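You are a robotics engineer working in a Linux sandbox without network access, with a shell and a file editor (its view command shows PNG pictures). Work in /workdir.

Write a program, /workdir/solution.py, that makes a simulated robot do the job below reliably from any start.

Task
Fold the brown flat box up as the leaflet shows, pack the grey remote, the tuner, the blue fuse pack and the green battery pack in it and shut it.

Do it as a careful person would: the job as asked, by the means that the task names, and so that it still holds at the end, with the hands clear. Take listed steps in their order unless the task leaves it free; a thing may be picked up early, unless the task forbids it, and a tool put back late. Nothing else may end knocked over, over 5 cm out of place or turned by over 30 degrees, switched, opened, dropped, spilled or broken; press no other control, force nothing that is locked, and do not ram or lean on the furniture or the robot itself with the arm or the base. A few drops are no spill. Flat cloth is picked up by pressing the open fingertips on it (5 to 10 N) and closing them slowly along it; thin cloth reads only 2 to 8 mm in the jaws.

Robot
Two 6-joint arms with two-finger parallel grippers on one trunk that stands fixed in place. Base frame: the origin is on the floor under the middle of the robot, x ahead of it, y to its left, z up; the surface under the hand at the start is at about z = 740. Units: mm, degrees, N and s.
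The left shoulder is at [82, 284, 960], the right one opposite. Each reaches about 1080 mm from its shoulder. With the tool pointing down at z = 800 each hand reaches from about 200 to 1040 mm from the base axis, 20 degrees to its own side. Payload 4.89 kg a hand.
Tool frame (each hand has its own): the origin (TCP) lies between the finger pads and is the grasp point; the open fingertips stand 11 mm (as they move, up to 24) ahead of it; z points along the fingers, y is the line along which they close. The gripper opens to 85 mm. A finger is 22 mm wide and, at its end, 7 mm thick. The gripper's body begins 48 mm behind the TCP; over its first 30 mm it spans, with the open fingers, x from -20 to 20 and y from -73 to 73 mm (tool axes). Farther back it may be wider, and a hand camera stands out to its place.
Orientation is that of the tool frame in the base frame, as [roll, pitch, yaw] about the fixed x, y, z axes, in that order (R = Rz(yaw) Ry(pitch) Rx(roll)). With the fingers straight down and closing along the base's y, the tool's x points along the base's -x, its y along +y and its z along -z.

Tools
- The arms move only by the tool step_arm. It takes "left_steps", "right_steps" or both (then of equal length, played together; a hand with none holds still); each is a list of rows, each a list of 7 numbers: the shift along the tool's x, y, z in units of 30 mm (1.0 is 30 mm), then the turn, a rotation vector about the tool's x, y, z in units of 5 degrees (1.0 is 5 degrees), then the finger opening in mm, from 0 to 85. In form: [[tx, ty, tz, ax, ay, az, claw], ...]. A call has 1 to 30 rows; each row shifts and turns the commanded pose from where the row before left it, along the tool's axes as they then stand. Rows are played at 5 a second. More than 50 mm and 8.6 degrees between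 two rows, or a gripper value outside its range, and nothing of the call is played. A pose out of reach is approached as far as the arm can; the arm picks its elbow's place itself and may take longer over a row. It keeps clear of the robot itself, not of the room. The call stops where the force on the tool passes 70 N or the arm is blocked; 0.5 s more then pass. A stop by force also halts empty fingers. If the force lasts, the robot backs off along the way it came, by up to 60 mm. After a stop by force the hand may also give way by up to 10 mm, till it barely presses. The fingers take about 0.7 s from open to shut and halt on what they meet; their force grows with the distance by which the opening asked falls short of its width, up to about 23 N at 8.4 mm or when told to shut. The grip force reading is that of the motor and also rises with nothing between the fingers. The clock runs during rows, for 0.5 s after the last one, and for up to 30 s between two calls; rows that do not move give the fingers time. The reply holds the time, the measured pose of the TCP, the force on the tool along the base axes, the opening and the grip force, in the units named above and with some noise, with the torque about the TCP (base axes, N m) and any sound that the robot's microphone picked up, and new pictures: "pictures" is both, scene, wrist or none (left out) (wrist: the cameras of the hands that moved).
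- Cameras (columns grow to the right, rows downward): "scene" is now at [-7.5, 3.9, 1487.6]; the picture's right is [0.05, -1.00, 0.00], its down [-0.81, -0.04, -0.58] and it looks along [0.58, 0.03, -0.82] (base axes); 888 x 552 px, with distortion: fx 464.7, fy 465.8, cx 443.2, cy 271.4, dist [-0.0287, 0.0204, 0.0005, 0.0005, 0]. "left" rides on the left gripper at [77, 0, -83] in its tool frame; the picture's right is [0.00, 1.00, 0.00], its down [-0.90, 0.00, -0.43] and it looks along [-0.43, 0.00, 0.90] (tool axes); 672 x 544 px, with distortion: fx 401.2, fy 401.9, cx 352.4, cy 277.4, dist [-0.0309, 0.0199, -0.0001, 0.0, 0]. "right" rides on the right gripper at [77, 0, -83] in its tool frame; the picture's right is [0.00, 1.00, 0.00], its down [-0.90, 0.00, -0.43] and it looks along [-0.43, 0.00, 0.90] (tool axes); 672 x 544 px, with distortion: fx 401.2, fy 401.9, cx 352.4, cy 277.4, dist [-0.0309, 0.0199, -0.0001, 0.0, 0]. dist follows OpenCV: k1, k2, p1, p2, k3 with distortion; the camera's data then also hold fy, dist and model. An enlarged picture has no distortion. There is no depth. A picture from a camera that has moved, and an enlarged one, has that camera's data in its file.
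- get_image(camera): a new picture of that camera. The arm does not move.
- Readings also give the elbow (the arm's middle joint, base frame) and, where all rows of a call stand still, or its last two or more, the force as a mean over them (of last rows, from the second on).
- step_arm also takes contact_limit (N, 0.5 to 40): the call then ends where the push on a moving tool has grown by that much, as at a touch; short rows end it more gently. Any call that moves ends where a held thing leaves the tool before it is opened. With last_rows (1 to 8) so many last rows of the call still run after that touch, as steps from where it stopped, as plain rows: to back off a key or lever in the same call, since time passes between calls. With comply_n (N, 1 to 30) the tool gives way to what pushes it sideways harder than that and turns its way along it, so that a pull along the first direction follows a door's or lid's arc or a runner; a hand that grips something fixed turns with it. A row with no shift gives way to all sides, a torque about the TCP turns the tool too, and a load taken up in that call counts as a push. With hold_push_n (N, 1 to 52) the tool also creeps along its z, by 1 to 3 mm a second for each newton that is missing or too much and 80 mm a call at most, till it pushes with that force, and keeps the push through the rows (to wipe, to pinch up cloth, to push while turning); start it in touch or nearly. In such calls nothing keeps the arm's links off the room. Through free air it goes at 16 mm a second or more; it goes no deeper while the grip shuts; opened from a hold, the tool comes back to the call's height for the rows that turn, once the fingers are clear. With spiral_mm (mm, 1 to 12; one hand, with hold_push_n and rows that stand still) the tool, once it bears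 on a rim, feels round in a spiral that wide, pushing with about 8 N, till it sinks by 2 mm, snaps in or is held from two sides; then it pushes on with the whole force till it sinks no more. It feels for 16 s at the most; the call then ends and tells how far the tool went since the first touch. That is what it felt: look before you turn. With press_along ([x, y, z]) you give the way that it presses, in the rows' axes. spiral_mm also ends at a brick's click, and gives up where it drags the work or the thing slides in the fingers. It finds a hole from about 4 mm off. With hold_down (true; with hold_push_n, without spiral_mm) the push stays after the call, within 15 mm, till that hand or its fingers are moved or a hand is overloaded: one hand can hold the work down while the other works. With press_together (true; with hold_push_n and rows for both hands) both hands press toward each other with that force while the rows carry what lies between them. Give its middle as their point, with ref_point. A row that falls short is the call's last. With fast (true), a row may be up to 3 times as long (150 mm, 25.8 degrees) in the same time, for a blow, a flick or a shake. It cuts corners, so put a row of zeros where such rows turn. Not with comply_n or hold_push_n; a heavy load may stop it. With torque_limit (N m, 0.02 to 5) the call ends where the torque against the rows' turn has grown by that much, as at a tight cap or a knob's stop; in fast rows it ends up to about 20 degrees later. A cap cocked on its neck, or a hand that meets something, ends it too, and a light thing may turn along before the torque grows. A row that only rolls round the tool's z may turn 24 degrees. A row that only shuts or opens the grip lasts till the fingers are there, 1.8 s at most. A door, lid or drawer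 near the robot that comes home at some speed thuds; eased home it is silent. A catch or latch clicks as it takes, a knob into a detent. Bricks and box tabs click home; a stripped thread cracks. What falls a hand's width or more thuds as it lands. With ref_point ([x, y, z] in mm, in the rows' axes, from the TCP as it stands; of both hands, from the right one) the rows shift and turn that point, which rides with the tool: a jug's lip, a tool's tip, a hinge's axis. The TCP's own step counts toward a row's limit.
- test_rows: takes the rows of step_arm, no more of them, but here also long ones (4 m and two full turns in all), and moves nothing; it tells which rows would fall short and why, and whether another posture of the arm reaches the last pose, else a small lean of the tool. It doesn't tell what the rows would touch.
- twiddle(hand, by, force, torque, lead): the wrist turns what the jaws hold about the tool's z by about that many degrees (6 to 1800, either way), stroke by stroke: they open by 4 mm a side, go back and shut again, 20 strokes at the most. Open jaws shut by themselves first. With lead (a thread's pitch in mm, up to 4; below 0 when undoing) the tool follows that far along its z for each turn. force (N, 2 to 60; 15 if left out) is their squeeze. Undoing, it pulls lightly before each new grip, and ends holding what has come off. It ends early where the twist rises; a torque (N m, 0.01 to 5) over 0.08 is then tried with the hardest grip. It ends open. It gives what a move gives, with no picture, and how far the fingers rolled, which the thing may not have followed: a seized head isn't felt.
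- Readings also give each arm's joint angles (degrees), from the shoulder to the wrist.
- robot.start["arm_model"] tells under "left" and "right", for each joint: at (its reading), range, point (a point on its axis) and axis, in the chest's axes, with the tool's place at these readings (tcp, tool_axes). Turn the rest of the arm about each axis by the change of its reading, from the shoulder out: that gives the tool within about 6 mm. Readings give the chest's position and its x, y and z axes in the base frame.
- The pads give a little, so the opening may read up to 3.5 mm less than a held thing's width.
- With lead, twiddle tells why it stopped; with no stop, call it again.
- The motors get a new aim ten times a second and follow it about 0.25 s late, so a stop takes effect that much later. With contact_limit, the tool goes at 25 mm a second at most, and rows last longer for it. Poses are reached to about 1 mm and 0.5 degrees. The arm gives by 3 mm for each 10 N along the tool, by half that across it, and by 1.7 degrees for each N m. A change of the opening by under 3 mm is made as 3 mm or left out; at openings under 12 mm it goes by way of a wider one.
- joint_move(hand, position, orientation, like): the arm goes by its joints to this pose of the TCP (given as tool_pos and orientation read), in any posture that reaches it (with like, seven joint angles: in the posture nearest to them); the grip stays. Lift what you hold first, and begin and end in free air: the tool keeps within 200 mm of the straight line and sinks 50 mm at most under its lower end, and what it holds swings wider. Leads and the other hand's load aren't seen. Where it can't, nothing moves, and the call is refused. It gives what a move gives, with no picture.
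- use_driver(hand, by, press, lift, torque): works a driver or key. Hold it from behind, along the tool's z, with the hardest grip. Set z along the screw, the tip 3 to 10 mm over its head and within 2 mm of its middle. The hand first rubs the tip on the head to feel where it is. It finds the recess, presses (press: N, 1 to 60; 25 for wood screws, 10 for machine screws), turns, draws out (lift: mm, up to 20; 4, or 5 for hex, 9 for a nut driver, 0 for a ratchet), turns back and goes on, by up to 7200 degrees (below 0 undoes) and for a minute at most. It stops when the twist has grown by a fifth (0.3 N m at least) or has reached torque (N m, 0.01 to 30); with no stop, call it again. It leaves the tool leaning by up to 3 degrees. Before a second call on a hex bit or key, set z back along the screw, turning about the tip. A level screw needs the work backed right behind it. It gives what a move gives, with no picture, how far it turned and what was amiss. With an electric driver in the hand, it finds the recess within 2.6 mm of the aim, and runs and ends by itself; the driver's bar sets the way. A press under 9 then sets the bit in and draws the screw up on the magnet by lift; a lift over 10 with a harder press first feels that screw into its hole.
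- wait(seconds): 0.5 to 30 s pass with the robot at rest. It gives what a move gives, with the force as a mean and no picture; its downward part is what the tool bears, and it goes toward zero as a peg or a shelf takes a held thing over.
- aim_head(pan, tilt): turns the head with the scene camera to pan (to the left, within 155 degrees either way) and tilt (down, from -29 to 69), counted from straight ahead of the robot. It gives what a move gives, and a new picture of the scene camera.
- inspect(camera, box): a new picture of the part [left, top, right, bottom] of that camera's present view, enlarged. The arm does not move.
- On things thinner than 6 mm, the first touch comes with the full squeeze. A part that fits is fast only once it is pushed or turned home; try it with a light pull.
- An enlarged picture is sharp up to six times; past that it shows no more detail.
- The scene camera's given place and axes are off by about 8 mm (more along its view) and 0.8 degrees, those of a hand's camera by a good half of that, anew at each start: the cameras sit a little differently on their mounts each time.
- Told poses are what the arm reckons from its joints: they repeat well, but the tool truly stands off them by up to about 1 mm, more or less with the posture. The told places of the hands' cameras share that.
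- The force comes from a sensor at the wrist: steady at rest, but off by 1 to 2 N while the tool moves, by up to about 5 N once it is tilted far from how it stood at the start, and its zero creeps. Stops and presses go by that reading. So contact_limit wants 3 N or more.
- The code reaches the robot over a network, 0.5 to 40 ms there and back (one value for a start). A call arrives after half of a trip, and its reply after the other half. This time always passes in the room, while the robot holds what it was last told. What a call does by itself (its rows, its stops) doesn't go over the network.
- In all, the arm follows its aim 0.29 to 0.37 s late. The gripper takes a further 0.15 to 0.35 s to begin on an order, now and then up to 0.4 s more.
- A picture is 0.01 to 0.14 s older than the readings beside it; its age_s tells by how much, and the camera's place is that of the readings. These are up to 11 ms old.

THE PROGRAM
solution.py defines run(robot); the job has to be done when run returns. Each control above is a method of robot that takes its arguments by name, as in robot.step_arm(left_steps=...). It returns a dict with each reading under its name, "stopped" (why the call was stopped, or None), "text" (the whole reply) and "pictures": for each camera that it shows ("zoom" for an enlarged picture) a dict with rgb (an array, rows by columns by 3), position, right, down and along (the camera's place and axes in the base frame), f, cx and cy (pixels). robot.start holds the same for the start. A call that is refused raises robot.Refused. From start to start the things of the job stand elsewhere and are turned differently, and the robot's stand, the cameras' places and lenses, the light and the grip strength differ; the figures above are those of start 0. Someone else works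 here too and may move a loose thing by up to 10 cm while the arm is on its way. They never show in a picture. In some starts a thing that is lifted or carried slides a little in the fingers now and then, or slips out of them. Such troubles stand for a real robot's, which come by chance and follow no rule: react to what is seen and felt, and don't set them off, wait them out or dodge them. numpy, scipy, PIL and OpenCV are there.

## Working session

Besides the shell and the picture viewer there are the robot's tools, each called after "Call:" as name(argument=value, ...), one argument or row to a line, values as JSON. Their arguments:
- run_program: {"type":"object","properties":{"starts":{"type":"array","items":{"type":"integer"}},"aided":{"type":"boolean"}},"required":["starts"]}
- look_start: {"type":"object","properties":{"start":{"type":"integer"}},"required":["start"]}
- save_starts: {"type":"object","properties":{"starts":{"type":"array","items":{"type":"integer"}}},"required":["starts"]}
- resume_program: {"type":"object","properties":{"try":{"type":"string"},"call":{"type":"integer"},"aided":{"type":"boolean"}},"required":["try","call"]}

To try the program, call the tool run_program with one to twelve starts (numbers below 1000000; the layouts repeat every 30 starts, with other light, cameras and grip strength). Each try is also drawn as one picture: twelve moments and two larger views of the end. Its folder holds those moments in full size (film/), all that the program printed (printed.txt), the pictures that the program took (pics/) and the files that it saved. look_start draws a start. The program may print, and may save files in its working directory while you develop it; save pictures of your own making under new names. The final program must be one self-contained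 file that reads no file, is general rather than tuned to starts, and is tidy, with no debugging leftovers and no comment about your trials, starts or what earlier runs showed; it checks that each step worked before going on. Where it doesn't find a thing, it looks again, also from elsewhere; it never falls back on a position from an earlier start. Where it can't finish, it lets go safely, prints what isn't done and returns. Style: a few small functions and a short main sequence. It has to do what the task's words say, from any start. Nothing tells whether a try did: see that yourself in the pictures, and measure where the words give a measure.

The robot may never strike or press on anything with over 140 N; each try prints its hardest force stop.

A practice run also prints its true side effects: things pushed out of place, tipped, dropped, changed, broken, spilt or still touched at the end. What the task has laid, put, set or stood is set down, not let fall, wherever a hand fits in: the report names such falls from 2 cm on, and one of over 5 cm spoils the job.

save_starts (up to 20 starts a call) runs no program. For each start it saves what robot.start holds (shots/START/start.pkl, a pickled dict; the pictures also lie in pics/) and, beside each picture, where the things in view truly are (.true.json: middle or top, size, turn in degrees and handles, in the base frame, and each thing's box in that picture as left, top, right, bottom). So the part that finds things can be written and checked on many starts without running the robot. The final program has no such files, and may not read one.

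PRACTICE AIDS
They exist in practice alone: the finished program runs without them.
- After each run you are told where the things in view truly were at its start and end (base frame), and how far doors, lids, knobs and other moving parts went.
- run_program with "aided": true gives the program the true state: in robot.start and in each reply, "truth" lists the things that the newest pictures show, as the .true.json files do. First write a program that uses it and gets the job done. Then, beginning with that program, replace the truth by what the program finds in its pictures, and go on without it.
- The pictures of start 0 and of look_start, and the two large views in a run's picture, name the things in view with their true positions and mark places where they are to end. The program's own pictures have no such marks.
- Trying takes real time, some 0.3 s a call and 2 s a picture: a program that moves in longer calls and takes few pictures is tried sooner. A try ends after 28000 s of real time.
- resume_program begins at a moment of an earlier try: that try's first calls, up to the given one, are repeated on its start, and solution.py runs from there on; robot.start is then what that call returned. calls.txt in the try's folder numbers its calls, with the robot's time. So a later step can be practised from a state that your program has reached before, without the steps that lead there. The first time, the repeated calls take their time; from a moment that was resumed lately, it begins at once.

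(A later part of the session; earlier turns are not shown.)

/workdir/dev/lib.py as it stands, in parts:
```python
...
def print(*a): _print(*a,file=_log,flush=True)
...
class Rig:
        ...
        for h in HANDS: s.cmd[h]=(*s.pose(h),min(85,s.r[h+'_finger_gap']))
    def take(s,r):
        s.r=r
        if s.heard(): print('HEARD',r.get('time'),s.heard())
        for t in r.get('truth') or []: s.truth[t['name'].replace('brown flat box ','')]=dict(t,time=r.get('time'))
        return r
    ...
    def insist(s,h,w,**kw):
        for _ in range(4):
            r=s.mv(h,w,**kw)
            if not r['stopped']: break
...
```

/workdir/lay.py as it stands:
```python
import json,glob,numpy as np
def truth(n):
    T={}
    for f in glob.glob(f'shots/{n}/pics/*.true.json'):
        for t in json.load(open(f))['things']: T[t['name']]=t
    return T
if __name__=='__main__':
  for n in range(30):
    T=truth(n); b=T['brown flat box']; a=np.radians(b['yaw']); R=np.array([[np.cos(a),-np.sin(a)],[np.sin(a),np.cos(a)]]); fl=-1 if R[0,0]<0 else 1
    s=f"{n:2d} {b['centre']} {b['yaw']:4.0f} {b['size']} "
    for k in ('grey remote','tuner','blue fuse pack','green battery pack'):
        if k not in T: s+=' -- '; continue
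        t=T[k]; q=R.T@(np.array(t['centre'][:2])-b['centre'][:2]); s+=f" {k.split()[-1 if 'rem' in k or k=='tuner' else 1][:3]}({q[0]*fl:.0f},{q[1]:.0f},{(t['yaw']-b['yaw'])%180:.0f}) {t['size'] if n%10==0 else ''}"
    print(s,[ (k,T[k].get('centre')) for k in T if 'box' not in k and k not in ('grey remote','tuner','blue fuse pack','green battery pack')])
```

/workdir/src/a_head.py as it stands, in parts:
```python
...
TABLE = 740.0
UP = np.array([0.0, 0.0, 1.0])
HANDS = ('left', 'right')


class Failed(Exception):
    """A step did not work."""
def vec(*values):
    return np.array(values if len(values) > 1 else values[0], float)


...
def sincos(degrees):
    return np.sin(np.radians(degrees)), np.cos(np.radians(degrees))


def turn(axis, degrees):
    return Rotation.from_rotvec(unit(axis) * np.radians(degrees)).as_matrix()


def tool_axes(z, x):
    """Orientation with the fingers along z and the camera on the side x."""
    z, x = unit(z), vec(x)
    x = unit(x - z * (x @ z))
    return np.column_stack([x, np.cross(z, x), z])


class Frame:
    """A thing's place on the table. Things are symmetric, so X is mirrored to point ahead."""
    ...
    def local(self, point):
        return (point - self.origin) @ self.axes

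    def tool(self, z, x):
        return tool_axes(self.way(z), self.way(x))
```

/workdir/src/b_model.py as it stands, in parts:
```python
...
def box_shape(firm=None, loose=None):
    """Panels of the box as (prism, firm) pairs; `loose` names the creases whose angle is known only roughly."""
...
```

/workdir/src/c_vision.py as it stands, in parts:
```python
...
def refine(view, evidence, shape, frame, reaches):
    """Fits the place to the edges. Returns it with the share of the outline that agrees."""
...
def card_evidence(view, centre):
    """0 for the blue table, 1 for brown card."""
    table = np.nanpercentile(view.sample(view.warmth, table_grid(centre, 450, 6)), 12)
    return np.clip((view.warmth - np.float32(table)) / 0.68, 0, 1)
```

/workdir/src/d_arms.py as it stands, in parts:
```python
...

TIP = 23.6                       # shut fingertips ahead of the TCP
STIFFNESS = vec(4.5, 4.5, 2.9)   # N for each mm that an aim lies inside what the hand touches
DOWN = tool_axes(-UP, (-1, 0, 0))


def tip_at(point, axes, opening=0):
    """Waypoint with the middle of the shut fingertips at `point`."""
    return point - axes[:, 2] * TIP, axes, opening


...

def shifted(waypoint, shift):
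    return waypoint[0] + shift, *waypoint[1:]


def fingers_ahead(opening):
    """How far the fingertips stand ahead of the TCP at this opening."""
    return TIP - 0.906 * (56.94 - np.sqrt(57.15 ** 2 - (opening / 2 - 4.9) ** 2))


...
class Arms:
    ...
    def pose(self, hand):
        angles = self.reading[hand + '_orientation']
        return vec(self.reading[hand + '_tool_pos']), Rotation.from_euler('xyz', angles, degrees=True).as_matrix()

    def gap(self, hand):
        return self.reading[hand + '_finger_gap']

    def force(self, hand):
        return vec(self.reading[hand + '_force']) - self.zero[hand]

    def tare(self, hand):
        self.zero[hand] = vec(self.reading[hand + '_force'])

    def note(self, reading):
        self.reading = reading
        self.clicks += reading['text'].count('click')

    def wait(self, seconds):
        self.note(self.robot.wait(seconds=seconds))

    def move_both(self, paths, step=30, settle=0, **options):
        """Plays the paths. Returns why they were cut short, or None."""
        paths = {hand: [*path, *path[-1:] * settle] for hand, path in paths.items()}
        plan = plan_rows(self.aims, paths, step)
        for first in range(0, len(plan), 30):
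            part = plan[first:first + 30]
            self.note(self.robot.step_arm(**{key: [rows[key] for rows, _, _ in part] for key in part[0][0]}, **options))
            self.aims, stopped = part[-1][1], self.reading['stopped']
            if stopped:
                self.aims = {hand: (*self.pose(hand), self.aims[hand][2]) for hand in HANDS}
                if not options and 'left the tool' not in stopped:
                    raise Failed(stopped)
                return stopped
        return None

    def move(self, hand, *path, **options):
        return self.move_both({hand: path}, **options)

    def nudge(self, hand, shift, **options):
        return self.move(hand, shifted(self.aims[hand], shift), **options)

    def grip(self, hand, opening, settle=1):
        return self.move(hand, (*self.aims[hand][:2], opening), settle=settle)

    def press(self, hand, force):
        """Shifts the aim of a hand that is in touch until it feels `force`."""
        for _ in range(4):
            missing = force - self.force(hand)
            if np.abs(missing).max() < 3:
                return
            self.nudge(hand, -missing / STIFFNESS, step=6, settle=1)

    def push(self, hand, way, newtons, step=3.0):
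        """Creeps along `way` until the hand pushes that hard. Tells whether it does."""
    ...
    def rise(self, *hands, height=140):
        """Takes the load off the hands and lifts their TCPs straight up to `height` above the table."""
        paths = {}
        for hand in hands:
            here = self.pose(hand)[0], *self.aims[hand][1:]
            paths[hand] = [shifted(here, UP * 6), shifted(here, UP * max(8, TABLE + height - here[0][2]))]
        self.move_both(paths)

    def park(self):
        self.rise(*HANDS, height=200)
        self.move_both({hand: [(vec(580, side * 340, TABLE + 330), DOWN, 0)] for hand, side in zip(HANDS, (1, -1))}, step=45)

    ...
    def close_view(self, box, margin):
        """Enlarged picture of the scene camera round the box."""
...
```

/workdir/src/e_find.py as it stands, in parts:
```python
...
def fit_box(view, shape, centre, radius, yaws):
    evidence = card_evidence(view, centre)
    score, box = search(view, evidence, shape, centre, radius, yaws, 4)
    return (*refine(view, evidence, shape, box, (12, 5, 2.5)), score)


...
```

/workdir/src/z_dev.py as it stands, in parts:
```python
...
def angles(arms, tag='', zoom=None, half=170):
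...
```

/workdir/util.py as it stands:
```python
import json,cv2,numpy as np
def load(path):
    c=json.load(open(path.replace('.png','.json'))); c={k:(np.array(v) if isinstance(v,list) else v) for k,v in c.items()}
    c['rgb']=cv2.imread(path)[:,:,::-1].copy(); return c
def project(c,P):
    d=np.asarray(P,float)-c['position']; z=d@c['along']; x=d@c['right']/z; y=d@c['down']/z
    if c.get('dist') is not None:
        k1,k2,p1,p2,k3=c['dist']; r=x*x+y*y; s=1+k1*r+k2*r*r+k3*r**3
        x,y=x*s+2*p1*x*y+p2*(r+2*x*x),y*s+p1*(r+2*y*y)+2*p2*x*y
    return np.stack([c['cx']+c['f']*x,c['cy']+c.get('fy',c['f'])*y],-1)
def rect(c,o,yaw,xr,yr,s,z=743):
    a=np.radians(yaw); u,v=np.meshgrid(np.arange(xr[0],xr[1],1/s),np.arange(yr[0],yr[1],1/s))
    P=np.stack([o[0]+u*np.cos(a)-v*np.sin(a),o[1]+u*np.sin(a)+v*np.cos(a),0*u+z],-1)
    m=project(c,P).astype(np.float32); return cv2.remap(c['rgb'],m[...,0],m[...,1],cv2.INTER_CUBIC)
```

```bash
cd /workdir && for r in 024 025 026; do echo "== $r"; python3 - <<E
import re
s=open('runs/${r}_start0/solution.py').read(); print(s[s.rfind('def run'):][:1300])
E
cut -c1-260 runs/${r}_start0/log.txt | sed 's/  */ /g; s/[LR]\(baea\|frea\)=[0-9.]* //g' | head -14; done 2>&1 | cut -c1-240; grep -h -B3 -A3 -m1 HEARD runs/02[4-9]*/log.txt | head -12 | cut -c1-200
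```

```text
== 024
def run(robot):
    g=Rig(robot); B=true_box(g); F,L=B.F,B.L
    g.cmd[L]=(g.pose(L)[0]-A(1,2,14),g.cmd[L][1],0); g.cmd[F]=(g.pose(F)[0]-A(1,-1.5,2),g.cmd[F][1],12)
    for d in (3,3,2):
        g.go(**{L:(g.cmd[L][0]-UP*d,),F:(g.cmd[F][0]-UP*d*.5,)},step=3,settle=1); look(g,f'press {d} gap={g.r[F+"_finger_gap"]} z={B.inv(g.pose(L)[0])[2]-TIP:.1f}')
    g.mv(F,(None,None,0),settle=2); look(g,f'shut gap={g.r[F+"_finger_gap"]}',B.p(0,-80,40),150)
    g.mv(F,(None,None,70),settle=2); look(g,'opened'); lift_hand(g,L); look(g,'free',B.p(0,-80,40),150); lift_hand(g,F); look(g,'rolled',B.p(0,-30,20))

press 3 gap=13.1 z=50.5 212.9 FR [ 2. -6.4 5.7] FL [-10.4 8.9 39.9] frwa=89.4 inwa=103.2 Lsi=88.3 Rsi=88.3 wato=70.9 [500.0, -36.0, 742.0] 4.0 0
press 3 gap=13.7 z=50.1 214.0 FR [ 1.4 -4. 6.5] FL [-11.3 9.6 45.8] frwa=89.4 inwa=103.0 Lsi=88.3 Rsi=88.3 wato=71.0 [500.0, -36.0, 742.0] 4.0 0
press 2 gap=13.7 z=50.0 215.1 FR [ 2.5 -6.4 6.6] FL [-12.4 9.1 50.2] frwa=89.3 inwa=102.9 Lsi=88.3 Rsi=88.3 wato=71.1 [500.0, -36.0, 742.0] 4.0 0
shut gap=13.1 216.8 FR [ 4.9 -4.3 6.8] FL [-11.7 9. 50. ] frwa=89.4 inwa=103.3 Lsi=88.3 Rsi=88.3 wato=70.9 [501.0, -36.0, 742.0] 4.0 0
opened 219.8 FR [0.8 0.4 0.8] FL [-9.3 4.9 48.7] bawa=-1.4 frwa=89.4 inwa=103.5 Lsi=88.3 Rsi=88.3 wato=70.8 [502.0, -36.0, 743.0] 3.0 1
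free 221.2 FR [0.5 0.7 0.3] FL [-0.2 0.1 0. ] frwa=52.3 inwa=74.5 Lsi=88.3 Rsi=87.1 wato=39.9 [502.0, -37.0, 741.0] 3.0 0
rolled 222.9 FR [0.6 0.5 0.4] FL [-0.3 0. -0.2] frwa=51.8 inwa=74.5 Lsi=88.3 Rsi=87.1 wato=39.9 [502.0, -36.0, 742.0] 3.0 0
== 025
def run(robot):
    g=Rig(robot); B=true_box(g); F,L=B.F,B.L
    g.cmd[L]=(g.pose(L)[0]-A(1,2,14),g.cmd[L][1],0); g.cmd[F]=(g.pose(F)[0]-A(1,-1.5,2),g.cmd[F][1],12)
    g.mv(F,(None,None,0),settle=2)
    for d in (-4,-3,-3,-3,4,4,4,4):
        g.go(**{L:(g.cmd[L][0]-UP*d,)},step=4,settle=1); look(g,f'press {d} gap={g.r[F+"_finger_gap"]} z={B.inv(g.pose(L)[0])[2]-TIP:.1f}')
    g.mv(F,(None,None,70),settle=2); look(g,'opened'); lift_hand(g,L); look(g,'free'); lift_hand(g,F); look(g,'rolled',B.p(0,-30,20))

press -4 gap=9.5 z=50.7 214.6 FR [ 3. -4.5 3.4] FL [-6.4 6.7 25.4] frwa=89.9 inwa=109.4 Lsi=88.4 Rsi=88.4 wato=70.8 [501.0, -34.0, 742.0] 3.0 0
press -3 gap=9.5 z=50.8 215.8 FR [ 4.7 -2.4 0.6] FL [-5.2 5.5 19.3] frwa=89.9 inwa=109.2 Lsi=88.4 Rsi=88.4 wato=70.9 [501.0, -34.0, 742.0] 3.0 0
press -3 gap=9.5 z=50.9 216.9 FR [ 4.5 -2.4 3.4] FL [-3.6 4.4 12.5] frwa=89.9 inwa=109.2 Lsi=88.4 Rsi=88.4 wato=71.0 [501.0, -34.0, 742.0] 3.0 0
press -3 gap=9.5 z=51.2 218.0 FR [ 3.5 -2.4 3.6] FL [-2.3 3.7 6. ] frwa=89.9 inwa=109.2 Lsi=88.4 Rsi=88.4 wato=70.9 [501.0, -34.0, 742.0] 3.0 0
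press 4 gap=9.5 z=50.9 219.1 FR [ 4.2 -2.5 1.8] FL [-3.9 4.5 14.3] frwa=89.9 inwa=109.2 Lsi=88.4 Rsi=88.4 wato=70.9 [501.0, -34.0, 742.0] 3.0 0
press 4 gap=9.5 z=50.7 220.2 FR [ 4.4 -2.6 0.7] FL [-6.3 5.6 22.6] frwa=89.9 inwa=108.8 Lsi=88.4 Rsi=88.4 wato=71.3 [501.0, -35.0, 742.0] 3.0 0
press 4 gap=9.5 z=50.4 221.2 FR [ 3.3 -3.3 3.3] FL [-7.9 7.2 31.1] frwa=89.9 inwa=108.0 Lsi=88.4 Rsi=88.4 wato=72.2 [502.0, -35.0, 742.0] 3.0 0
press 4 gap=9.5 z=49.8 222.3 FR [ 4.7 -4.1 1.7] FL [-10.3 8.6 39.7] frwa=89.8 inwa=107.0 Lsi=88.5 Rsi=88.5 wato=73.3 [502.0, -35.0, 742.0] 3.0 0
HEARD 224.8 ['heard: click, click']
opened 224.8 FR [0. 0.3 0.5] FL [-7.6 5. 35.1] bawa=-1.7 frwa=89.4 inwa=89.7 Lsi=89.2 Rsi=89.2 wato=90.8 [502.0, -35.0, 744.0] 3.0 1
free 226.3 FR [0.3 0.5 0.4] FL [-0.5 -0.1 -0.1] frwa=89.4 inwa=89.7 Lsi=89.3 Rsi=89.3 wato=89.4 [503.0, -35.0, 742.0] 3.0 0
rolled 228.0 FR [-0.1 -0.1 0.4] FL [-0.5 0. -0.1] frwa=89.4 inwa=89.7 Lsi=89.3 Rsi=89.3 wato=89.4 [503.0, -35.0, 742.0] 3.0 0
== 026
def run(robot):
    g=Rig(robot); B=true_box(g); F,L=B.F,B.L
    crease_lid(g,B); B=true_box(g); back_up(g,B)

press right [-2.2 -1.2 47.9] e [ 3.4 0.4 21.3]
press right [-7.1 -1.6 49. ] e [ 1.6 0.7 21.1]
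card top 742.9 [-1.4 0.9 10.2]
off -0.2 [-0.8 -0.1 0.9]
edge 0.1 z 0.7 f [17.7 0.3 1.2] c 5.8 holder [-8.5 0.7 49.5]
lifted [6.7 0.3 4.1]
top 168 [2.2 1.1 3.8]
wing 270.8 FR [-7.7 1.3 48.9] FL [-0.6 0.1 0.1] frwa=89.4 inwa=89.8 Lsi=89.3 Rliwi=94.1 Rsi=89.3 wato=89.4 [503.0, -35.0, 742.0] 3.0 0
press right [ 6. 0.7 46.2] e [ 6.4 0.6 22.2]
card top 742.8 [-4.8 1.2 14.7]
off -0.9 [-0.6 0.4 0.9]
edge 0.7 z -0.1 f [-16. -1. 4.4] c 5.0 holder [ 6.4 0.7 45.4]
lifted [-1.3 -0.1 0.3]
top 168 [-0.8 0.3 0.8]
press 4 gap=9.5 z=50.7 220.2 FR [ 4.4 -2.6  0.7] FL [-6.3  5.6 22.6] frwa=89.9 inwa=108.8 Lbaea=76.0 Lfrea=89.6 Lsi=88.4 Rbaea=77.0 Rfrea=89.6 Rsi=88.4 wato=71.3 [501.0, -35.0, 742.0] 3.0 0
press 4 gap=9.5 z=50.4 221.2 FR [ 3.3 -3.3  3.3] FL [-7.9  7.2 31.1] frwa=89.9 inwa=108.0 Lbaea=76.0 Lfrea=89.6 Lsi=88.4 Rbaea=77.0 Rfrea=89.6 Rsi=88.4 wato=72.2 [502.0, -35.0, 742.0] 3.0 0
press 4 gap=9.5 z=49.8 222.3 FR [ 4.7 -4.1  1.7] FL [-10.3   8.6  39.7] frwa=89.8 inwa=107.0 Lbaea=76.0 Lfrea=89.6 Lsi=88.5 Rbaea=77.0 Rfrea=89.6 Rsi=88.5 wato=73.3 [502.0, -35.0, 742.0] 3.0 0
HEARD 224.8 ['heard: click, click']
opened 224.8 FR [0.  0.3 0.5] FL [-7.6  5.  35.1] bawa=-1.7 frwa=89.4 inwa=89.7 Lbaea=76.0 Lfrea=89.6 Lsi=89.2 Rbaea=77.0 Rfrea=89.6 Rsi=89.2 wato=90.8 [502.0, -35.0, 744.0] 3.0 1
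free 226.3 FR [0.3 0.5 0.4] FL [-0.5 -0.1 -0.1] frwa=89.4 inwa=89.7 Lbaea=76.0 Lfrea=89.6 Lsi=89.3 Rbaea=77.0 Rfrea=89.6 Rsi=89.3 wato=89.4 [503.0, -35.0, 742.0] 3.0 0
rolled 228.0 FR [-0.1 -0.1  0.4] FL [-0.5  0.  -0.1] frwa=89.4 inwa=89.7 Lbaea=76.0 Lfrea=89.6 Lsi=89.3 Rbaea=77.0 Rfrea=89.6 Rsi=89.3 wato=89.4 [503.0, -35.0, 742.0] 3.0 0
```

```bash
cd /workdir && for r in 021 022 023; do echo "== $r"; python3 - <<E
s=open('runs/${r}_start0/solution.py').read(); print(s[s.rfind('def run'):][:900])
E
done; for r in 021 022; do cut -c1-260 runs/${r}_start0/log.txt | sed 's/  */ /g; s/[LR]\(baea\)=[0-9.]* //g; s/FL \[[^]]*\]//' | head -16 | cut -c1-170; done
```

```text
== 021
def run(robot):
    g=Rig(robot); B=true_box(g); F,L=B.F,B.L
    g.cmd[L]=(g.pose(L)[0]-A(4,.5,19.2),g.cmd[L][1],0); g.cmd[F]=(*g.cmd[F][:2],0)
    h=B.F; out=B.d(0,-1,0); R=B.ori([0,0,-1],[0,-1,0])
    edge_lift(g,h,B.p(0,-138,0),out,48,R,B.L)
    def at(u,z): return (tcp(B.p(0,-86.5-u-11,z),R),)
    g.mv(h,at(106,30),at(106,4)); g.mv(h,*[at(*q) for q in ((97,4),(91,16),(83,31),(72,45),(55,61),(37,68))],step=6)
    for a in (72,84,96,108,116,124,132):
        s,k=sc(a); g.mv(h,at(76*k,76*s),step=6); look(g,f'a{a}')
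    look(g,'end',B.p(0,-70,30),130)
    g.mv(h,at(-30,90),at(0,120)); look(g,'rest',B.p(0,-70,30),130)

== 022
def run(robot):
    g=Rig(robot); B=true_box(g); F,L=B.F,B.L
    g.cmd[L]=(g.pose(L)[0]-A(4,.5,19.2),g.cmd[L][1],0); g.cmd[F]=(*g.cmd[F][:2],0)
    g.mv(F,(g.cmd[F][0]+B.d(0,-50,10),))
    roll(g,B,True)
    g.mv(F,(None,None,30),settle=2); lift_hand(g,F); look(g,'rolled',B.p(0,-30,20))

== 023
def run(robot):
    g=Rig(robot); B=true_box(g); F,L=B.F,B.L
    g.cmd[L]=(g.pose(L)[0]-A(4,.5,19.2),g.cmd[L][1],0); g.cmd[F]=(*g.cmd[F][:2],0)
    g.mv(F,(g.cmd[F][0]+B.d(0,-50,10),))
    roll(g,B,True)
    g.mv(F,(None,None,30),settle=2); lift_hand(g,F); look(g,'rolled',B.p(0,-30,20))

press left [-0.9 5.9 48.1] e [ 4.6 2.6 19.8]
card top 743.1 [-0.8 -0.7 10.2]
off 0.2 [0.5 0.1 0.5]
edge 0.9 z 0.2 f [ -0.5 -16.8 3.7] c 5.3 holder [-1.3 6.4 48. ]
lifted [ -4.8 -13.6 15. ]
a72 162.3 FR [ 2. -3.7 3.5]  frwa=46.2 inwa=53.1 Lfrea=79.5 Lsi=82.1 Rfrea=78.7 Rsi=81.2 wato=13.2 [497.0, -30.0, 741.0] 4.0 0
a84 163.6 FR [-1.3 -2.7 4.1]  frwa=58.6 inwa=54.3 Lfrea=82.8 Lsi=81.6 Rfrea=81.9 Rsi=80.2 wato=12.8 [497.0, -30.0, 741.0] 4.0 0
a96 164.9 FR [-0.8 -1.7 3.2]  frwa=71.2 inwa=54.9 Lfrea=85.7 Lsi=81.6 Rfrea=85.3 Rsi=80.2 wato=12.7 [497.0, -30.0, 741.0] 4.0 0
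a108 166.2 FR [-0.6 -0.9 3.5]  frwa=83.8 inwa=54.8 Lfrea=88.4 Lsi=81.6 Rfrea=88.2 Rsi=80.2 wato=11.8 [497.0, -30.0, 741.0] 4.0 0
a116 167.3 FR [ 1.1 -2. 3.8]  frwa=91.0 inwa=55.0 Lfrea=93.8 Lsi=81.6 Rfrea=93.2 Rsi=80.2 wato=12.5 [497.0, -30.0, 741.0] 4.0 0
a124 168.4 FR [ 0.8 -2.8 3.9]  frwa=92.5 inwa=64.3 Lfrea=107.1 Lsi=81.5 Rfrea=104.3 Rsi=80.1 wato=14.1 [497.0, -30.0, 741.0] 4.0 0
a132 169.5 FR [ 0.2 -2.7 4. ]  frwa=92.4 inwa=74.2 Lfrea=105.8 Lsi=81.5 Rfrea=103.1 Rsi=80.1 wato=13.6 [497.0, -30.0, 741.0] 4.0 0
end 169.5 FR [ 0.2 -2.7 4. ]  frwa=92.4 inwa=74.2 Lfrea=105.8 Lsi=81.5 Rfrea=103.1 Rsi=80.1 wato=13.6 [497.0, -30.0, 741.0] 4.0 0
rest 171.0 FR [ 0.6 -0.1 -0.2]  frwa=48.3 inwa=35.5 Lfrea=79.7 Lsi=81.5 Rfrea=78.5 Rsi=80.1 wato=1.1 [497.0, -30.0, 741.0] 4.0 0
raised 178.5 FR [-0.9 -1.1 3.9]  frwa=92.5 inwa=58.6 Lfrea=105.7 Lsi=81.1 Rfrea=103.0 Rsi=79.6 wato=9.3 [497.0, -30.0, 741.0] 4.0 0
a94 w=35.5 gap=38.9 [] 182.4 FR [-3.9 -1.1 6.8]  frwa=90.8 inwa=74.7 Lfrea=92.0 Lsi=81.1 Rfrea=91.8 Rsi=79.6 wato=11.7 [497.0, -30.0, 741.0] 4.0 0
a106 w=35.5 gap=39.2 [] 184.4 FR [-3.5 1. 8.2]  frwa=90.8 inwa=87.6 Lfrea=92.0 Lsi=81.1 Rfrea=91.8 Rsi=79.7 wato=12.1 [497.0, -30.0, 741.0] 4.0 0
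a120 w=30.2 gap=35.6 [] 188.0 FR [-4.2 0.8 14.2]  frwa=89.7 inwa=102.3 Lfrea=89.9 Lsi=81.3 Rfrea=89.9 Rsi=81.3 wato=11.0 [498.0, -30.0, 741.0] 4.0 0
STOP stopped in row 1 (right hand): the held thing left the tool; the commanded pose is now the measured one
a135 w=25.1 gap=30.4 [] 190.2 FR [-3.4 -1.7 7.7]  frwa=90.6 inwa=107.6 Lfrea=90.9 Lsi=82.2 Rfrea=90.9 Rsi=82.2 wato=10.1 [498.0, -30.0, 741.0] 4.0 0
a150 w=19.0 gap=26.5 [] 194.3 FR [-6.5 2.7 25.3]  frwa=89.5 inwa=115.9 Lfrea=89.5 Lsi=84.6 Rfrea=89.5 Rsi=84.6 wato=23.3 [498.0, -30.0, 741.0] 4.0 0
STOP stopped in row 2 (right hand): the held thing left the tool; the commanded pose is now the measured one
a160 w=19.0 gap=20.9 [] 196.9 FR [-0.4 1.9 2.3]  frwa=89.5 inwa=118.7 Lfrea=89.6 Lsi=85.6 Rfrea=89.6 Rsi=85.6 wato=24.4 [498.0, -30.0, 741.0] 4.0 0
STOP stopped in row 2 (right hand): the held thing left the tool; the commanded pose is now the measured one
a170 w=13.6 gap=18.7 [] 200.8 FR [ 0.4 -0.4 -0.2]  frwa=90.4 inwa=126.1 Lfrea=89.9 Lsi=86.4 Rfrea=89.9 Rsi=86.4 wato=22.7 [498.0, -33.0, 741.0] 4.0 0
a180 w=8.0 gap=16.0 [] 203.3 FR [ 0.7 -1.7 11.7]  frwa=90.5 inwa=126.1 Lfrea=89.9 Lsi=86.8 Rfrea=89.9 Rsi=86.8 wato=31.5 [498.0, -33.0, 741.0] 4.0 0
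drag [] 205.7 FR [ 0.4 -7.6 17.5]  frwa=90.5 inwa=122.7 Lfrea=89.9 Lsi=87.3 Rfrea=89.9 Rsi=87.3 wato=47.5 [498.0, -33.0, 741.0] 4.0 0
rolled 209.5 FR [ 0.3 0. -0.1]  frwa=51.4 inwa=74.5 Lfrea=85.3 Lsi=87.4 Rfrea=85.0 Rsi=87.1 wato=21.9 [498.0, -38.0, 741.0] 4.0 0
```

```bash
cd /workdir && python3 - <<'E'
import re
p='src/a_head.py'; s=open(p).read()
s=s.replace("""HANDS = ('left', 'right')
""","""HANDS = ('left', 'right')
TIP = 23.6   # shut fingertips ahead of the TCP
""")
s=s.replace("""        return tool_axes(self.way(z), self.way(x))
""","""        return tool_axes(self.way(z), self.way(x))

    def tip(self, point, posture):
        \"\"\"Waypoint (TCP, axes, opening) with the middle of the shut fingertips at `point`.\"\"\"
        axes = self.tool(*posture)
        return self.at(point) - axes[:, 2] * TIP, axes, 0

    def against(self, point, normal, posture):
        \"\"\"Waypoint with the rim of the shut fingertips on a face at `point`.\"\"\"
        rim = np.abs(self.way(normal) @ self.tool(*posture)) @ (11, 7, 0)
        return self.tip(point + vec(normal) * rim, posture)
""")
open(p,'w').write(s)
p='src/d_arms.py'; s=open(p).read()
s=s.replace("TIP = 23.6                       # shut fingertips ahead of the TCP\n","")
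a=s.index("def tip_at"); b=s.index("def shifted")
s=s[:a]+'''def from_front(lean):
    """Posture (fingers' direction, camera's side) of a hand that reaches in from the front end."""
    s, c = sincos(lean)
    return (0, s, -c), (0, -1, 0)


def from_lid(lean):
    s, c = sincos(lean)
    return (0, -s, -c), (0, 1, 0)


'''+s[b:]
s=s.replace("DOWN = tool_axes(-UP, (-1, 0, 0))","UPRIGHT = (0, 0, -1), (-1, 0, 0)")
s=s.replace("DOWN, 0)]","tool_axes(*UPRIGHT), 0)]")
old=s[s.index("            self.aims, stopped = part[-1][1]"):s.index("        return None\n\n    def move(self")]
new='''            self.aims, stopped = part[-1][1], self.reading['stopped']
            if not stopped and any(np.linalg.norm(self.pose(hand)[0] - self.aims[hand][0]) > 30 for hand in paths):
                stopped = 'a pose is out of reach'
            if stopped:
                self.aims = {hand: (*self.pose(hand), self.aims[hand][2]) for hand in HANDS}
                if not options and 'left the tool' not in stopped:
                    raise Failed(stopped)
                return stopped
'''
s=s.replace(old,new)
s=s.replace('''    def press(self, hand, force):''','''    def insist(self, hand, waypoint):
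        """Moves a hand whose fingers slide on the card; that stops calls and unloads the other hand."""
        paths = {**{other: [aim] for other, aim in self.aims.items()}, hand: [waypoint]}
        for _ in range(4):
            if not self.move_both(paths, step=6):
                return

    def swing(self, hand, centre, axis, degrees, turning=False):
        """Carries the hand round an axis through `centre`."""
        place, axes, opening = self.aims[hand]
        turns = [turn(axis, part) for part in np.linspace(0, degrees, int(abs(degrees) / 4.5) + 2)[1:]]
        return self.move(hand, *[(centre + t @ (place - centre), t @ axes if turning else axes, opening) for t in turns], settle=1)

    def press(self, hand, force):''')
open(p,'w').write(s)
E
cat > src/f_fold.py <<'E'
# ---------------------------------------------------------------- folding

def hold(job, hand, y, posture, newtons=48):
    """Presses the card on the table."""
    spot = job.box.tip((0, y, 3), posture)
    job.arms.move(hand, shifted(spot, UP * 8))
    job.arms.move(hand, shifted(spot, -UP * 7), step=4, settle=1)
    job.arms.press(hand, UP * newtons)


def pry_up(job, hand, holder, crease, out, width, posture):
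    """Lifts a flat panel: the fingertips push its edge toward the crease and carry it up by friction."""
    arms, box, way = job.arms, job.box, job.box.way(out)
    probe = box.tip(crease + UP * 3, posture)
    for clearance in (1.2, 0.6, 1.8):
        arms.move(hand, shifted(probe, UP * 75), shifted(probe, UP * 5))
        arms.press(holder, UP * 48 - way * 8.5)
        arms.move(hand, shifted(probe, -UP * 3), step=4, settle=1)
        level = arms.pose(hand)[0][2] - 3
        edge = box.against(crease + out * width, out, posture)
        edge[0][2] = level + clearance
        arms.move(hand, shifted(probe, UP * 7), *[shifted(edge, way * 6 + UP * z) for z in (9, 4, 2)], settle=1)
        edge[0][2] += arms.aims[hand][0][2] - arms.pose(hand)[0][2]
        arms.move(hand, *[shifted(edge, way * d) for d in (6, 3, 0)], settle=1)
        arms.push(hand, -way, 3.5, step=2)
        arms.nudge(hand, UP * (level - 1.5 - arms.pose(hand)[0][2]), settle=1)
        arms.push(hand, -way, 17)
        give = (arms.pose(hand)[0] - arms.aims[hand][0]) @ way
        note('edge', level - TABLE - TIP, box.local(arms.pose(hand)[0]) - box.local(edge[0]), arms.force(hand), give)
        pivot = shifted(arms.aims[hand], way * (give - width) + UP * 1.5)
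        arms.move(hand, *[shifted(pivot, (way * c + UP * s) * (width - give))
                          for s, c in map(sincos, (*range(0, 30, 3), *range(30, 61, 5)))])
        lifted = arms.force(hand) @ way > 3
        note('lifted', arms.force(hand))
        arms.move(hand, *[shifted(pivot, (way * part + UP * 0.87) * (width + 8)) for part in (0.5, 1.07)])
        if lifted:
            return
    raise Failed('a panel did not come up')


def fold_over(job, hand, crease, out, width, posture, top, seconds):
    """Bends a lifted panel to `top` degrees and keeps it there, so that it springs back to about square."""
    def at(degrees):
        s, c = sincos(degrees)
        return job.box.against(crease + (out * c + UP * s) * (width - 10) + (out * s + UP * (1 - c)) * 1.5, out, posture)
    job.arms.move(hand, job.box.against(crease + out * (width + 4) + UP * 8, out, posture),
                  *map(at, (*range(20, top, 6), top)), settle=2)
    job.arms.wait(seconds)
    note('top', job.arms.force(hand))
    job.arms.move(hand, *map(at, range(top - 10, int(top * 0.4), -10)))
    job.arms.rise(hand, height=120)


def fold_side(job, sign):
    job.approach((0, -40, 70), from_front(24), (sign * 100, 30, 100), UPRIGHT)
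    hold(job, job.front, -40, from_front(24))
    panel = vec(sign * 101.5, 20, 0), vec(sign, 0, 0), 48, UPRIGHT
    pry_up(job, job.lid, job.front, *panel)
    fold_over(job, job.lid, *panel, 158, 10)
    job.arms.move(job.lid, job.box.tip((0, 80, 100), UPRIGHT))
    job.arms.rise(job.front, height=90)
    job.loose['side'] = 0 if sign > 0 else 85


def fold_ears(job, hand, end, first, top, seconds):
    """Sweeps the two ears at one end from `first` to `top` degrees."""
    def at(sign, degrees):
        (s, c), radius, z = sincos(degrees), np.interp(degrees, (10, 100), (43, 32)), np.interp(degrees, (10, 100), (7, 20))
        normal = vec(sign * c, end * s, 0)
        return job.box.against(vec(sign * (101.5 - radius * s), end * (83.2 + radius * c), z) + normal * 1.5, normal, UPRIGHT)
    for sign in (1, -1):
        job.arms.move(hand, shifted(at(sign, first), UP * 70), *[at(sign, a) for a in (*range(first, top, 10), top)])
        job.arms.wait(seconds)
        back = [at(sign, a) for a in range(top - 12, 45, -15)]
        job.arms.move(hand, *back, shifted(back[-1], UP * 65))


def fold_back_ears(job):
    job.approach((0, -40, 70), from_front(24), (60, 125, 100), UPRIGHT)
    hold(job, job.front, -40, from_front(24))
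    fold_ears(job, job.lid, 1, -55, 150, 0.5)
    job.arms.rise(*HANDS, height=120)
    job.loose['back ear'] = 77


def fold_front_ears(job):
    job.approach((60, -125, 100), UPRIGHT, (0, 40, 90), from_lid(24))
    hold(job, job.lid, 40, from_lid(24))
    fold_ears(job, job.front, -1, -55, 150, 0.5)
    job.arms.rise(*HANDS, height=120)
    job.loose['front ear'] = 77


def raise_front(job):
    job.approach((0, -138, 90), from_front(0), (0, 40, 90), from_lid(24))
    hold(job, job.lid, 40, from_lid(24))
    out = vec(0, -1, 0)
    pry_up(job, job.front, job.lid, vec(0, -138, 0), out, 48, from_front(0))
    curl = [(106, 4), (97, 4), (91, 16), (83, 31), (72, 45), (55, 61), (37, 68), *[76 * vec(sincos(a)[::-1]) for a in range(72, 133, 10)]]
    path = [job.box.against(vec(0, -86.5 - u, z), out, from_front(0)) for u, z in ((106, 30), *curl, (-30, 90), (0, 120))]
    job.arms.move(job.front, *path[:2])
    job.arms.move(job.front, *path[2:-2], step=6)
    note('front up', job.arms.force(job.front))
    job.arms.move(job.front, *path[-2:])
    job.arms.rise(job.lid, height=110)
    job.loose.update({'front': 48, 'inner wall': 35})


def inner_wall_point(*folds):
    """Y from the front crease and height of the spot where a finger bears on the inner wall."""
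    s, c = sincos(np.cumsum(folds))
    return vec(-c @ (48, 7, 29) - 1.5 * s[2], 1.5 + s @ (48, 7, 29) - 1.5 * c[2])


def straddle(box, folds, lean, opening):
    """Waypoint of open fingers across the front wall, the inner one bearing on the inner wall."""
    (y, z), (s, c) = inner_wall_point(*folds), sincos(lean)
    axes = box.tool((0, s, -c), (-1, 0, 0))
    inset = opening / 2 + (7 if sum(folds) + lean < 180 else 0)
    return box.at(-55, y - 86.5 - inset * c, z - inset * s) - axes[:, 2] * fingers_ahead(opening), axes, opening


def roll_front(job):
    """Rolls the front wall over the ears and pinches its two layers together."""
    job.approach((-55, -165, 110), ((0, 0.5, -0.87), (-1, 0, 0)), (0, 40, 90), from_lid(24))
    arms, box, opening = job.arms, job.box, 47
    hold(job, job.lid, 40, from_lid(24))
    path = [straddle(box, folds, 30, opening) for folds in
            ((35, 0, 30), (48, 1, 35), (56, 3, 44), (65, 6, 52), (77, 9, 60), (90, 12, 68), (90, 14, 80))]
    arms.move(job.front, shifted(path[0], UP * 50), *path, step=10)
    for top, inner, lean, narrower in ((14, 92, 26, 38), (14, 106, 21, 34), (14, 121, 15, 28), (25, 125, 9, 23),
                                       (40, 125, 4, 18), (55, 125, 0, 12)):
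        place, axes, _ = straddle(box, (90, top, inner), lean, narrower)
        arms.insist(job.front, (place, axes, opening))
        arms.insist(job.front, (place, axes, narrower))
        opening = narrower
        angles(arms, f'roll {top + inner}')
    if not 7 < arms.gap(job.front) < 24:
        raise Failed('the front wall is not between the fingers')


def lock_front(job):
    """Presses on the wall's top while the pinch brings its tabs over the slots, then lets them click in."""
    arms, box, clicks = job.arms, job.box, job.arms.clicks
    top = box.tip((62, -81, 56), ((-0.27, -0.2, -1), (0, 1, 0)))
    arms.rise(job.lid, height=100)
    arms.move(job.lid, shifted(top, UP * 25), shifted(top, UP * 4))
    pinch = arms.aims[job.front]
    for depth in range(4, 21, 4):
        arms.move_both({job.lid: [shifted(top, -UP * depth)], job.front: [shifted(pinch, -UP * depth / 2)]}, step=3, settle=1)
    angles(arms, 'pressed')
    for _ in range(3):
        arms.press(job.lid, box.way(0, 8, 40))
        angles(arms, 'hard')
        arms.press(job.lid, box.way(0, 3, 10))
        arms.grip(job.front, 0, settle=2)
        angles(arms, 'pinched')
        arms.press(job.lid, box.way(0, 8, 42))
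        angles(arms, 'hard')
        arms.grip(job.front, 70, settle=3)
        angles(arms, 'opened')
        if arms.clicks >= clicks + 2:
            break
        arms.grip(job.front, 18)
    arms.rise(job.lid)
    arms.grip(job.front, 70)
    arms.rise(job.front)
    if arms.clicks < clicks + 2:
        raise Failed('the tabs did not click home')
    job.firm.update({'side': 89.3, 'front ear': 89.5, 'front': 89.4, 'wall top': 89, 'inner wall': 90})
    job.loose = {'back ear': 77}


def fold_front(job):
    roll_front(job)
    lock_front(job)


def square_back_ears(job):
    job.approach((0, -25, 110), from_front(24), (60, 135, 110), UPRIGHT)
    hold(job, job.front, -25, from_front(24), 25)
    fold_ears(job, job.lid, 1, 50, 172, 2.5)
    job.arms.rise(*HANDS, height=130)
    job.loose['back ear'] = 92


def crease_back(job):
    """Folds the back crease by swinging the tray up on it, with the back wall held on the table."""
    job.approach((0, -115, 110), from_front(0), (0, 122, 110), from_lid(32))
    arms, out = job.arms, job.box.way(0, -1, 0)
    hold(job, job.lid, 122, from_lid(32), 40)
    arms.press(job.lid, UP * 40 - out * 6)
    pivot, touch = (job.box.against(vec(0, y, z), (0, -1, 0), from_front(0)) for y, z in ((86.5, 1.5), (-88, 14)))
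    arms.move(job.front, shifted(touch, out * 8 + UP * 70), shifted(touch, out * 8), touch, settle=1)
    stops, axis, carried = (0, 30, 60, 88, 60, 30, -1), np.cross(out, UP), []
    for now, then in zip(stops, stops[1:]):
        carried.append(arms.push(job.front, -turn(axis, now) @ out, 11))
        arms.swing(job.front, pivot[0], axis, then - now)
        angles(arms, f'swing {then}')
    arms.nudge(job.front, out * 15)
    arms.rise(*HANDS)
    if not all(carried[:4]):
        raise Failed('the tray did not swing up')


def fold_wing(job, sign):
    job.approach((0, 180, 100), from_front(24), (sign * 60, 260, 110), UPRIGHT)
    hold(job, job.front, 180, from_front(24))
    panel = vec(sign * 97, 250, 0), vec(sign, 0, 0), 40.5, UPRIGHT
    pry_up(job, job.lid, job.front, *panel)
    fold_over(job, job.lid, *panel, 168, 2)
    job.arms.move(job.lid, job.box.tip((0, 300, 100), UPRIGHT))
    job.arms.rise(job.front, height=120)
    job.loose['wing'] = 0 if sign > 0 else 93


def fold_flap(job):
    job.approach((0, 180, 100), from_front(24), (0, 298, 100), from_lid(0))
    hold(job, job.front, 180, from_front(24))
    panel = vec(0, 297.6, 0), vec(0, 1, 0), 39.2, from_lid(0)
    pry_up(job, job.lid, job.front, *panel)
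    fold_over(job, job.lid, *panel, 98, 0.5)
    job.arms.rise(job.front)
    job.loose['flap'] = 48


E
cat >> src/e_find.py <<'E'
class Job:
    """The arms, where the box is, and the angles of its creases so far."""

    def __init__(self, arms, box):
        self.arms, self.box, self.firm, self.loose = arms, box, {}, {'side': 0}
        self.front, self.lid = box.front_hand, box.lid_hand

    def shape(self):
        return box_shape(self.firm, self.loose)

    def locate(self):
        """Finds the box anew. Tells whether the picture shows it."""
        view, shape = self.arms.close_view(self.box, 60), self.shape()
        near = refine(view, card_evidence(view, self.box.origin), shape, self.box, (8, 4, 2.5))
        wide = fit_box(view, shape, self.box.origin, 120, self.box.place[2] + np.arange(-45, 46, 3))
        box, share = wide[:2] if wide[1] > near[1] + 0.03 else near
        seen(self, box, near, wide)
        if share > 0.2:
            self.box = box
        return share > 0.2

    def approach(self, front_point, front_posture, lid_point, lid_posture):
        """Brings the hands over their work and looks again, since the box may have been moved meanwhile."""
        for _ in range(4):
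            before = self.box
            self.arms.move_both({self.front: [before.tip(front_point, front_posture)],
                                 self.lid: [before.tip(lid_point, lid_posture)]}, step=45, settle=1)
            if not self.locate():
                self.arms.park()
                self.locate()
            elif np.abs(self.box.place - before.place).max() < 10:
                return self.arms.tare()
        raise Failed('the box is not to be seen')


E
python3 - <<'E'
p='/workdir/src/d_arms.py'; s=open(p).read()
s=s.replace("""    def tare(self, hand):
        self.zero[hand] = vec(self.reading[hand + '_force'])
""","""    def tare(self):
        self.zero = {hand: vec(self.reading[hand + '_force']) for hand in HANDS}
""").replace("self.note(","self.take(").replace("def note(","def take(")
open(p,'w').write(s)
E
cat > src/h_shut.py <<'E'
# ---------------------------------------------------------------- shutting

def lid_point(box, back, lid, along, posture):
    """Waypoint on the lid's outer face, `along` from its crease, for these angles of the two creases."""
    (s1, c1), (s2, c2) = sincos(back), sincos(back + lid)
    normal = vec(0, s2, -c2)
    return box.against(vec(0, 86.5 + 48 * c1 + along * c2, 1.5 + 48 * s1 + along * s2) + normal * 1.5, normal, posture)


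def flap_point(box, ajar, bend, lean):
    """Waypoint with a corner of the fingertips on the flap's outer face."""
    (s1, c1), (s2, c2) = sincos(ajar), sincos(bend - ajar)
    spot = box.tip((0, 86.5 - 163 * c1 - 20 * c2 - 1.5 * s2, 49.5 + 163 * s1 - 20 * s2 + 1.5 * c2), from_front(lean))
    return shifted(spot, spot[1][:, 0] * 11)


def raise_lid(job):
    """One hand lifts the lid by a wing until the other can get behind it."""
    job.approach((-97, 235, 105), from_front(0), (0, 400, 130), from_lid(45))
    arms, box, out = job.arms, job.box, job.box.way(0, 1, 0)
    pinch = box.at(-97, 235, 33), box.tool(*from_front(0)), 40
    arms.move(job.front, shifted(pinch, UP * 70), pinch)
    arms.grip(job.front, 0)
    if arms.gap(job.front) < 1.5 or arms.swing(job.front, box.at(0, 86.5, 1.5), np.cross(out, UP), 48, turning=True):
        raise Failed('the wing is not between the fingers')
    angles(arms, 'lifted')
    behind = lid_point(box, 48, 0, 105, from_lid(55))
    arms.move(job.lid, shifted(behind, out * 60 - UP * 10), shifted(behind, out * 15 - UP * 5), behind, settle=1)
    arms.grip(job.front, 40)
    arms.nudge(job.front, -arms.aims[job.front][1][:, 2] * 50)
    angles(arms, 'handed')


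def lower_lid(job):
    """Stands the back wall up and brings the lid down till the flap hangs over the front wall."""
    arms, box = job.arms, job.box
    wall = box.tip((0, -90, 50), from_front(29))
    arms.move(job.front, shifted(wall, UP * 60), shifted(wall, UP * 8))
    arms.move(job.front, shifted(wall, -UP * 4), step=4, settle=1)
    arms.press(job.front, UP * 25)
    arms.move(job.lid, *[lid_point(box, back, 0, 105, from_lid(lean))
                         for back, lean in ((55, 50), (62, 45), (69, 40), (76, 36), (83, 34), (90, 34))], step=15)
    angles(arms, 'up')
    if arms.move(job.lid, *[lid_point(box, 90, lid, 105, from_lid(34)) for lid in range(10, 66, 5)], contact_limit=8):
        raise Failed('the lid is caught')
    angles(arms, 'ajar', box.at(0, -20, 50))


def tuck_flap(job):
    """Bends the flap in behind the front wall and presses the lid home, with the other hand behind the box as a stop."""
    arms, box, out = job.arms, job.box, job.box.way(0, 1, 0)
    here = arms.pose(job.front)[0], *arms.aims[job.front][1:]
    arms.move(job.front, *[shifted(here, -out * y + UP * z) for y, z in ((12, 5), (45, 10), (50, 70))],
              flap_point(box, 32, 40, 22), flap_point(box, 25, 54, 22), step=15, settle=1)
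    here, stop = arms.aims[job.lid], box.tip((0, 88, 36), from_lid(34))
    stop = shifted(stop, stop[1][:, 0] * 11)
    arms.move(job.lid, shifted(here, out * 12 + UP * 15), shifted(stop, out * 30 + UP * (here[0][2] + 15 - stop[0][2])),
              *[shifted(stop, out * y) for y in (15, 3, 0)], settle=1)
    angles(arms, 'stop')
    path = [flap_point(box, *pose) for pose in ((24, 64, 20), (23, 75, 17), (22, 86, 14), (21, 97, 12), (20, 108, 12))]
    arms.move(job.front, *path, step=5, settle=1)
    for _ in range(3):
        short = (path[-1][0] - arms.pose(job.front)[0] + arms.pose(job.lid)[0] - stop[0]) @ out
        if short > 1:
            arms.nudge(job.front, out * short, settle=1)
    angles(arms, 'bent', box.at(0, -40, 80))
    extra = arms.aims[job.front][0] - path[-1][0]
    arms.move(job.front, *[shifted(flap_point(box, ajar, 98 + ajar / 2, 12), extra) for ajar in (17, 14, 12, 9.5)], step=3, settle=1)
    here = arms.aims[job.front]
    arms.move(job.front, shifted(here, -out * 8), shifted(here, -out * 20 + UP * 2), step=4, settle=3)
    angles(arms, 'let go', box.at(0, -40, 80))
    path = [lid_point(box, 90, lid, 140, from_front(12)) for lid in (74, 80, 84, 88, 90.5)]
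    arms.move(job.front, shifted(here, -out * 20 + UP * 45), *path[:2])
    arms.move(job.front, *path[2:], step=4, settle=2)
    angles(arms, 'down')
    arms.move_both({job.lid: [shifted(stop, out * 10), shifted(stop, out * 120 + UP * 60)],
                    job.front: [shifted(path[-1], UP * 15), shifted(path[-1], UP * 70 - out * 140)]})


def shut(job):
    raise_lid(job)
    lower_lid(job)
    tuck_flap(job)


E
python3 -c "
import pickle; d=pickle.load(open('/workdir/leaf.pkl','rb')); print(type(d), list(d.items())[:3] if isinstance(d,dict) else d[:3])"; tail -20 t_leaf2.py
```

```text
<class 'dict'> [(0, (array([499.        , -30.        ,   3.98520753]), array([759.23913694,  14.91867061,  11.13138087]), array([ 0.01388268, -0.00931123,  0.01451479,  2.70730826,  5.72972577,
        7.45735403]))), (1, (array([569.        ,  18.        ,  -8.00005714]), array([898.70057326,  99.39597419,  -2.68644898]), array([ 5.51904571e-04,  1.89795000e-02, -3.81156452e-03,  3.63061225e-01,
        3.40161290e+00,  1.27338256e+00]))), (2, (array([615.        , -79.        ,  24.00495515]), array([942.57816597,   6.99859885,   1.45743336]), array([ 7.68761904e-03,  3.89657381e-03,  4.36697447e-03,  8.55744458e+00,
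       -5.87812089e-01,  1.59446235e+01])))]
import pickle
exec(''.join(open(f'src/{k}.py').read() for k in ('a_head','b_model','c_vision')))
from util import load; from lay import truth
out=pickle.load(open('leaf.pkl','rb')); ims=[]
for n in (5,22,27):
    T=truth(n); print(T['leaflet']); v=View(load(f'shots/{n}/pics/000_scene.png'),out[n][2]); L=Frame(*T['leaflet']['centre'][:2],T['leaflet']['yaw']+90)
    im=cv2.resize(v.picture['rgb'],None,fx=3,fy=3,interpolation=cv2.INTER_CUBIC)
    for r,c in ((0,(255,0,0)),(48,(0,255,0)),(96,(0,0,255))):
        P=v.pixels(L.at(vec([(-96,-210,0),(r,-210,265),(r,210,265),(-96,210,0)])))*3+1; cv2.polylines(im,[np.int32(P)],True,c,1)
    u,w=np.int32(v.pixels(L.at(0,0,100))*3); ims.append(im[w-250:w+250,u-330:u+330])
cv2.imwrite('pics/s.png',np.hstack(ims)[:,:,::-1])
```

```bash
cd /workdir && cat > t_reach.py <<'E'
import pickle,sys
exec(''.join(open(f'src/{k}.py').read() for k in ('a_head','b_model','c_vision','d_arms','e_find','f_fold','h_shut')))
from lay import truth
np.set_printoptions(precision=0,suppress=True,linewidth=200)
note=angles=lambda *a,**k: None
REC=[]; stage=['']
class Fake(Arms):
    def __init__(s): s.aims={h:(vec(500,y,900),tool_axes(*UPRIGHT),0) for h,y in zip(HANDS,(200,-200))}; s.clicks=0; s.n=0
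    def pose(s,h): return s.aims[h][:2]
    def gap(s,h): return 12
    def force(s,h): return s.f
    f=vec(0,0,0)
    def tare(s): pass
    def wait(s,t): pass
    def press(s,h,f): pass
    def push(s,h,way,n,step=3): s.f=-way*n; return True
    def grip(s,h,o,settle=1): s.clicks+=1
    def move_both(s,paths,**k):
        for h,p in paths.items():
            for w in p: REC.append((stage[0],h,w)); s.aims[h]=w
B0=Frame(500,0,0); job=Job(Fake(),B0); job.locate=lambda: True
for f,*a in ((fold_side,1),(fold_side,-1),(fold_back_ears,),(fold_front_ears,),(raise_front,),(roll_front,),(lock_front,),(square_back_ears,),(crease_back,),(fold_wing,1),(fold_wing,-1),(fold_flap,),(raise_lid,),(lower_lid,),(tuck_flap,)):
    stage[0]=f.__name__+''.join(map(str,a)); f(job,*a)
NAME=np.array([s+':'+('F' if h=='right' else 'L') for s,h,w in REC]); ISF=np.array([h=='right' for s,h,w in REC])
P=np.array([B0.local(w[0]) for s,h,w in REC]); Z=np.array([w[1][:,2] for s,h,w in REC])
def slack_pts(p,z,side):
    W=p-242*z-np.stack([60+0*side,420*side,960+0*side],1)
    rad=np.sqrt(W[:,0]**2+W[:,1]**2-134**2); th=np.arctan2(W[:,1],W[:,0])+side*np.arctan2(134,rad)
    e=np.stack([np.cos(th),np.sin(th),0*th],1); zr=(z*e).sum(1); n=np.hypot(zr,z[:,2])
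    ar,az=-z[:,2]/n,zr/n
    return 817-np.hypot(rad-100*ar,W[:,2]-100*az)
def slack(box):
    side=np.where(ISF==(box.front_hand=='right'),-1,1)
    return slack_pts(box.at(P),box.way(Z),side)
if __name__=='__main__':
  for n in range(30):
    b=truth(n)['brown flat box']; s=slack(Frame(*b['centre'][:2],b['yaw']))
    print(n,b['centre'][:2],b['yaw'],{k:int(s[NAME==k].min()) for k in dict.fromkeys(NAME.tolist()) if s[NAME==k].min()<15})
E
python3 t_reach.py
```

```text
0 [499.0, -30.0] 4.0 {}
1 [569.0, 18.0] -8.0 {}
2 [615.0, -79.0] 24.0 {}
3 [622.0, 21.0] -5.0 {}
4 [650.0, 23.0] 24.0 {}
5 [553.0, 32.0] 19.0 {}
6 [668.0, -201.0] 4.0 {'fold_side1:L': -54, 'fold_back_ears:L': 11, 'lock_front:L': -68}
7 [598.0, -110.0] -15.0 {}
8 [684.0, -26.0] 7.0 {}
9 [566.0, 48.0] -7.0 {}
10 [649.0, -123.0] 0.0 {'fold_side1:L': -2, 'lock_front:L': -9}
11 [699.0, 107.0] 151.0 {'lock_front:L': 2}
12 [611.0, -131.0] 13.0 {}
13 [603.0, 15.0] 17.0 {}
14 [547.0, -154.0] -14.0 {}
15 [610.0, 147.0] -20.0 {'raise_lid:F': -68}
16 [761.0, 15.0] 16.0 {'fold_side1:L': -3, 'fold_front_ears:F': -29, 'lock_front:L': -14}
17 [561.0, -176.0] 7.0 {}
18 [628.0, -138.0] 4.0 {'fold_side1:L': 14, 'lock_front:L': 1}
19 [571.0, 65.0] 18.0 {}
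20 [581.0, -150.0] 22.0 {}
21 [647.0, 0.0] 3.0 {}
22 [546.0, -33.0] -10.0 {}
23 [616.0, -154.0] -7.0 {'fold_side1:L': -7, 'lock_front:L': -12}
24 [484.0, -69.0] -3.0 {}
25 [613.0, -78.0] 10.0 {}
26 [640.0, 15.0] 26.0 {}
27 [499.0, 106.0] 8.0 {}
28 [506.0, 26.0] 2.0 {}
29 [575.0, 186.0] 173.0 {'lock_front:L': 14}
```

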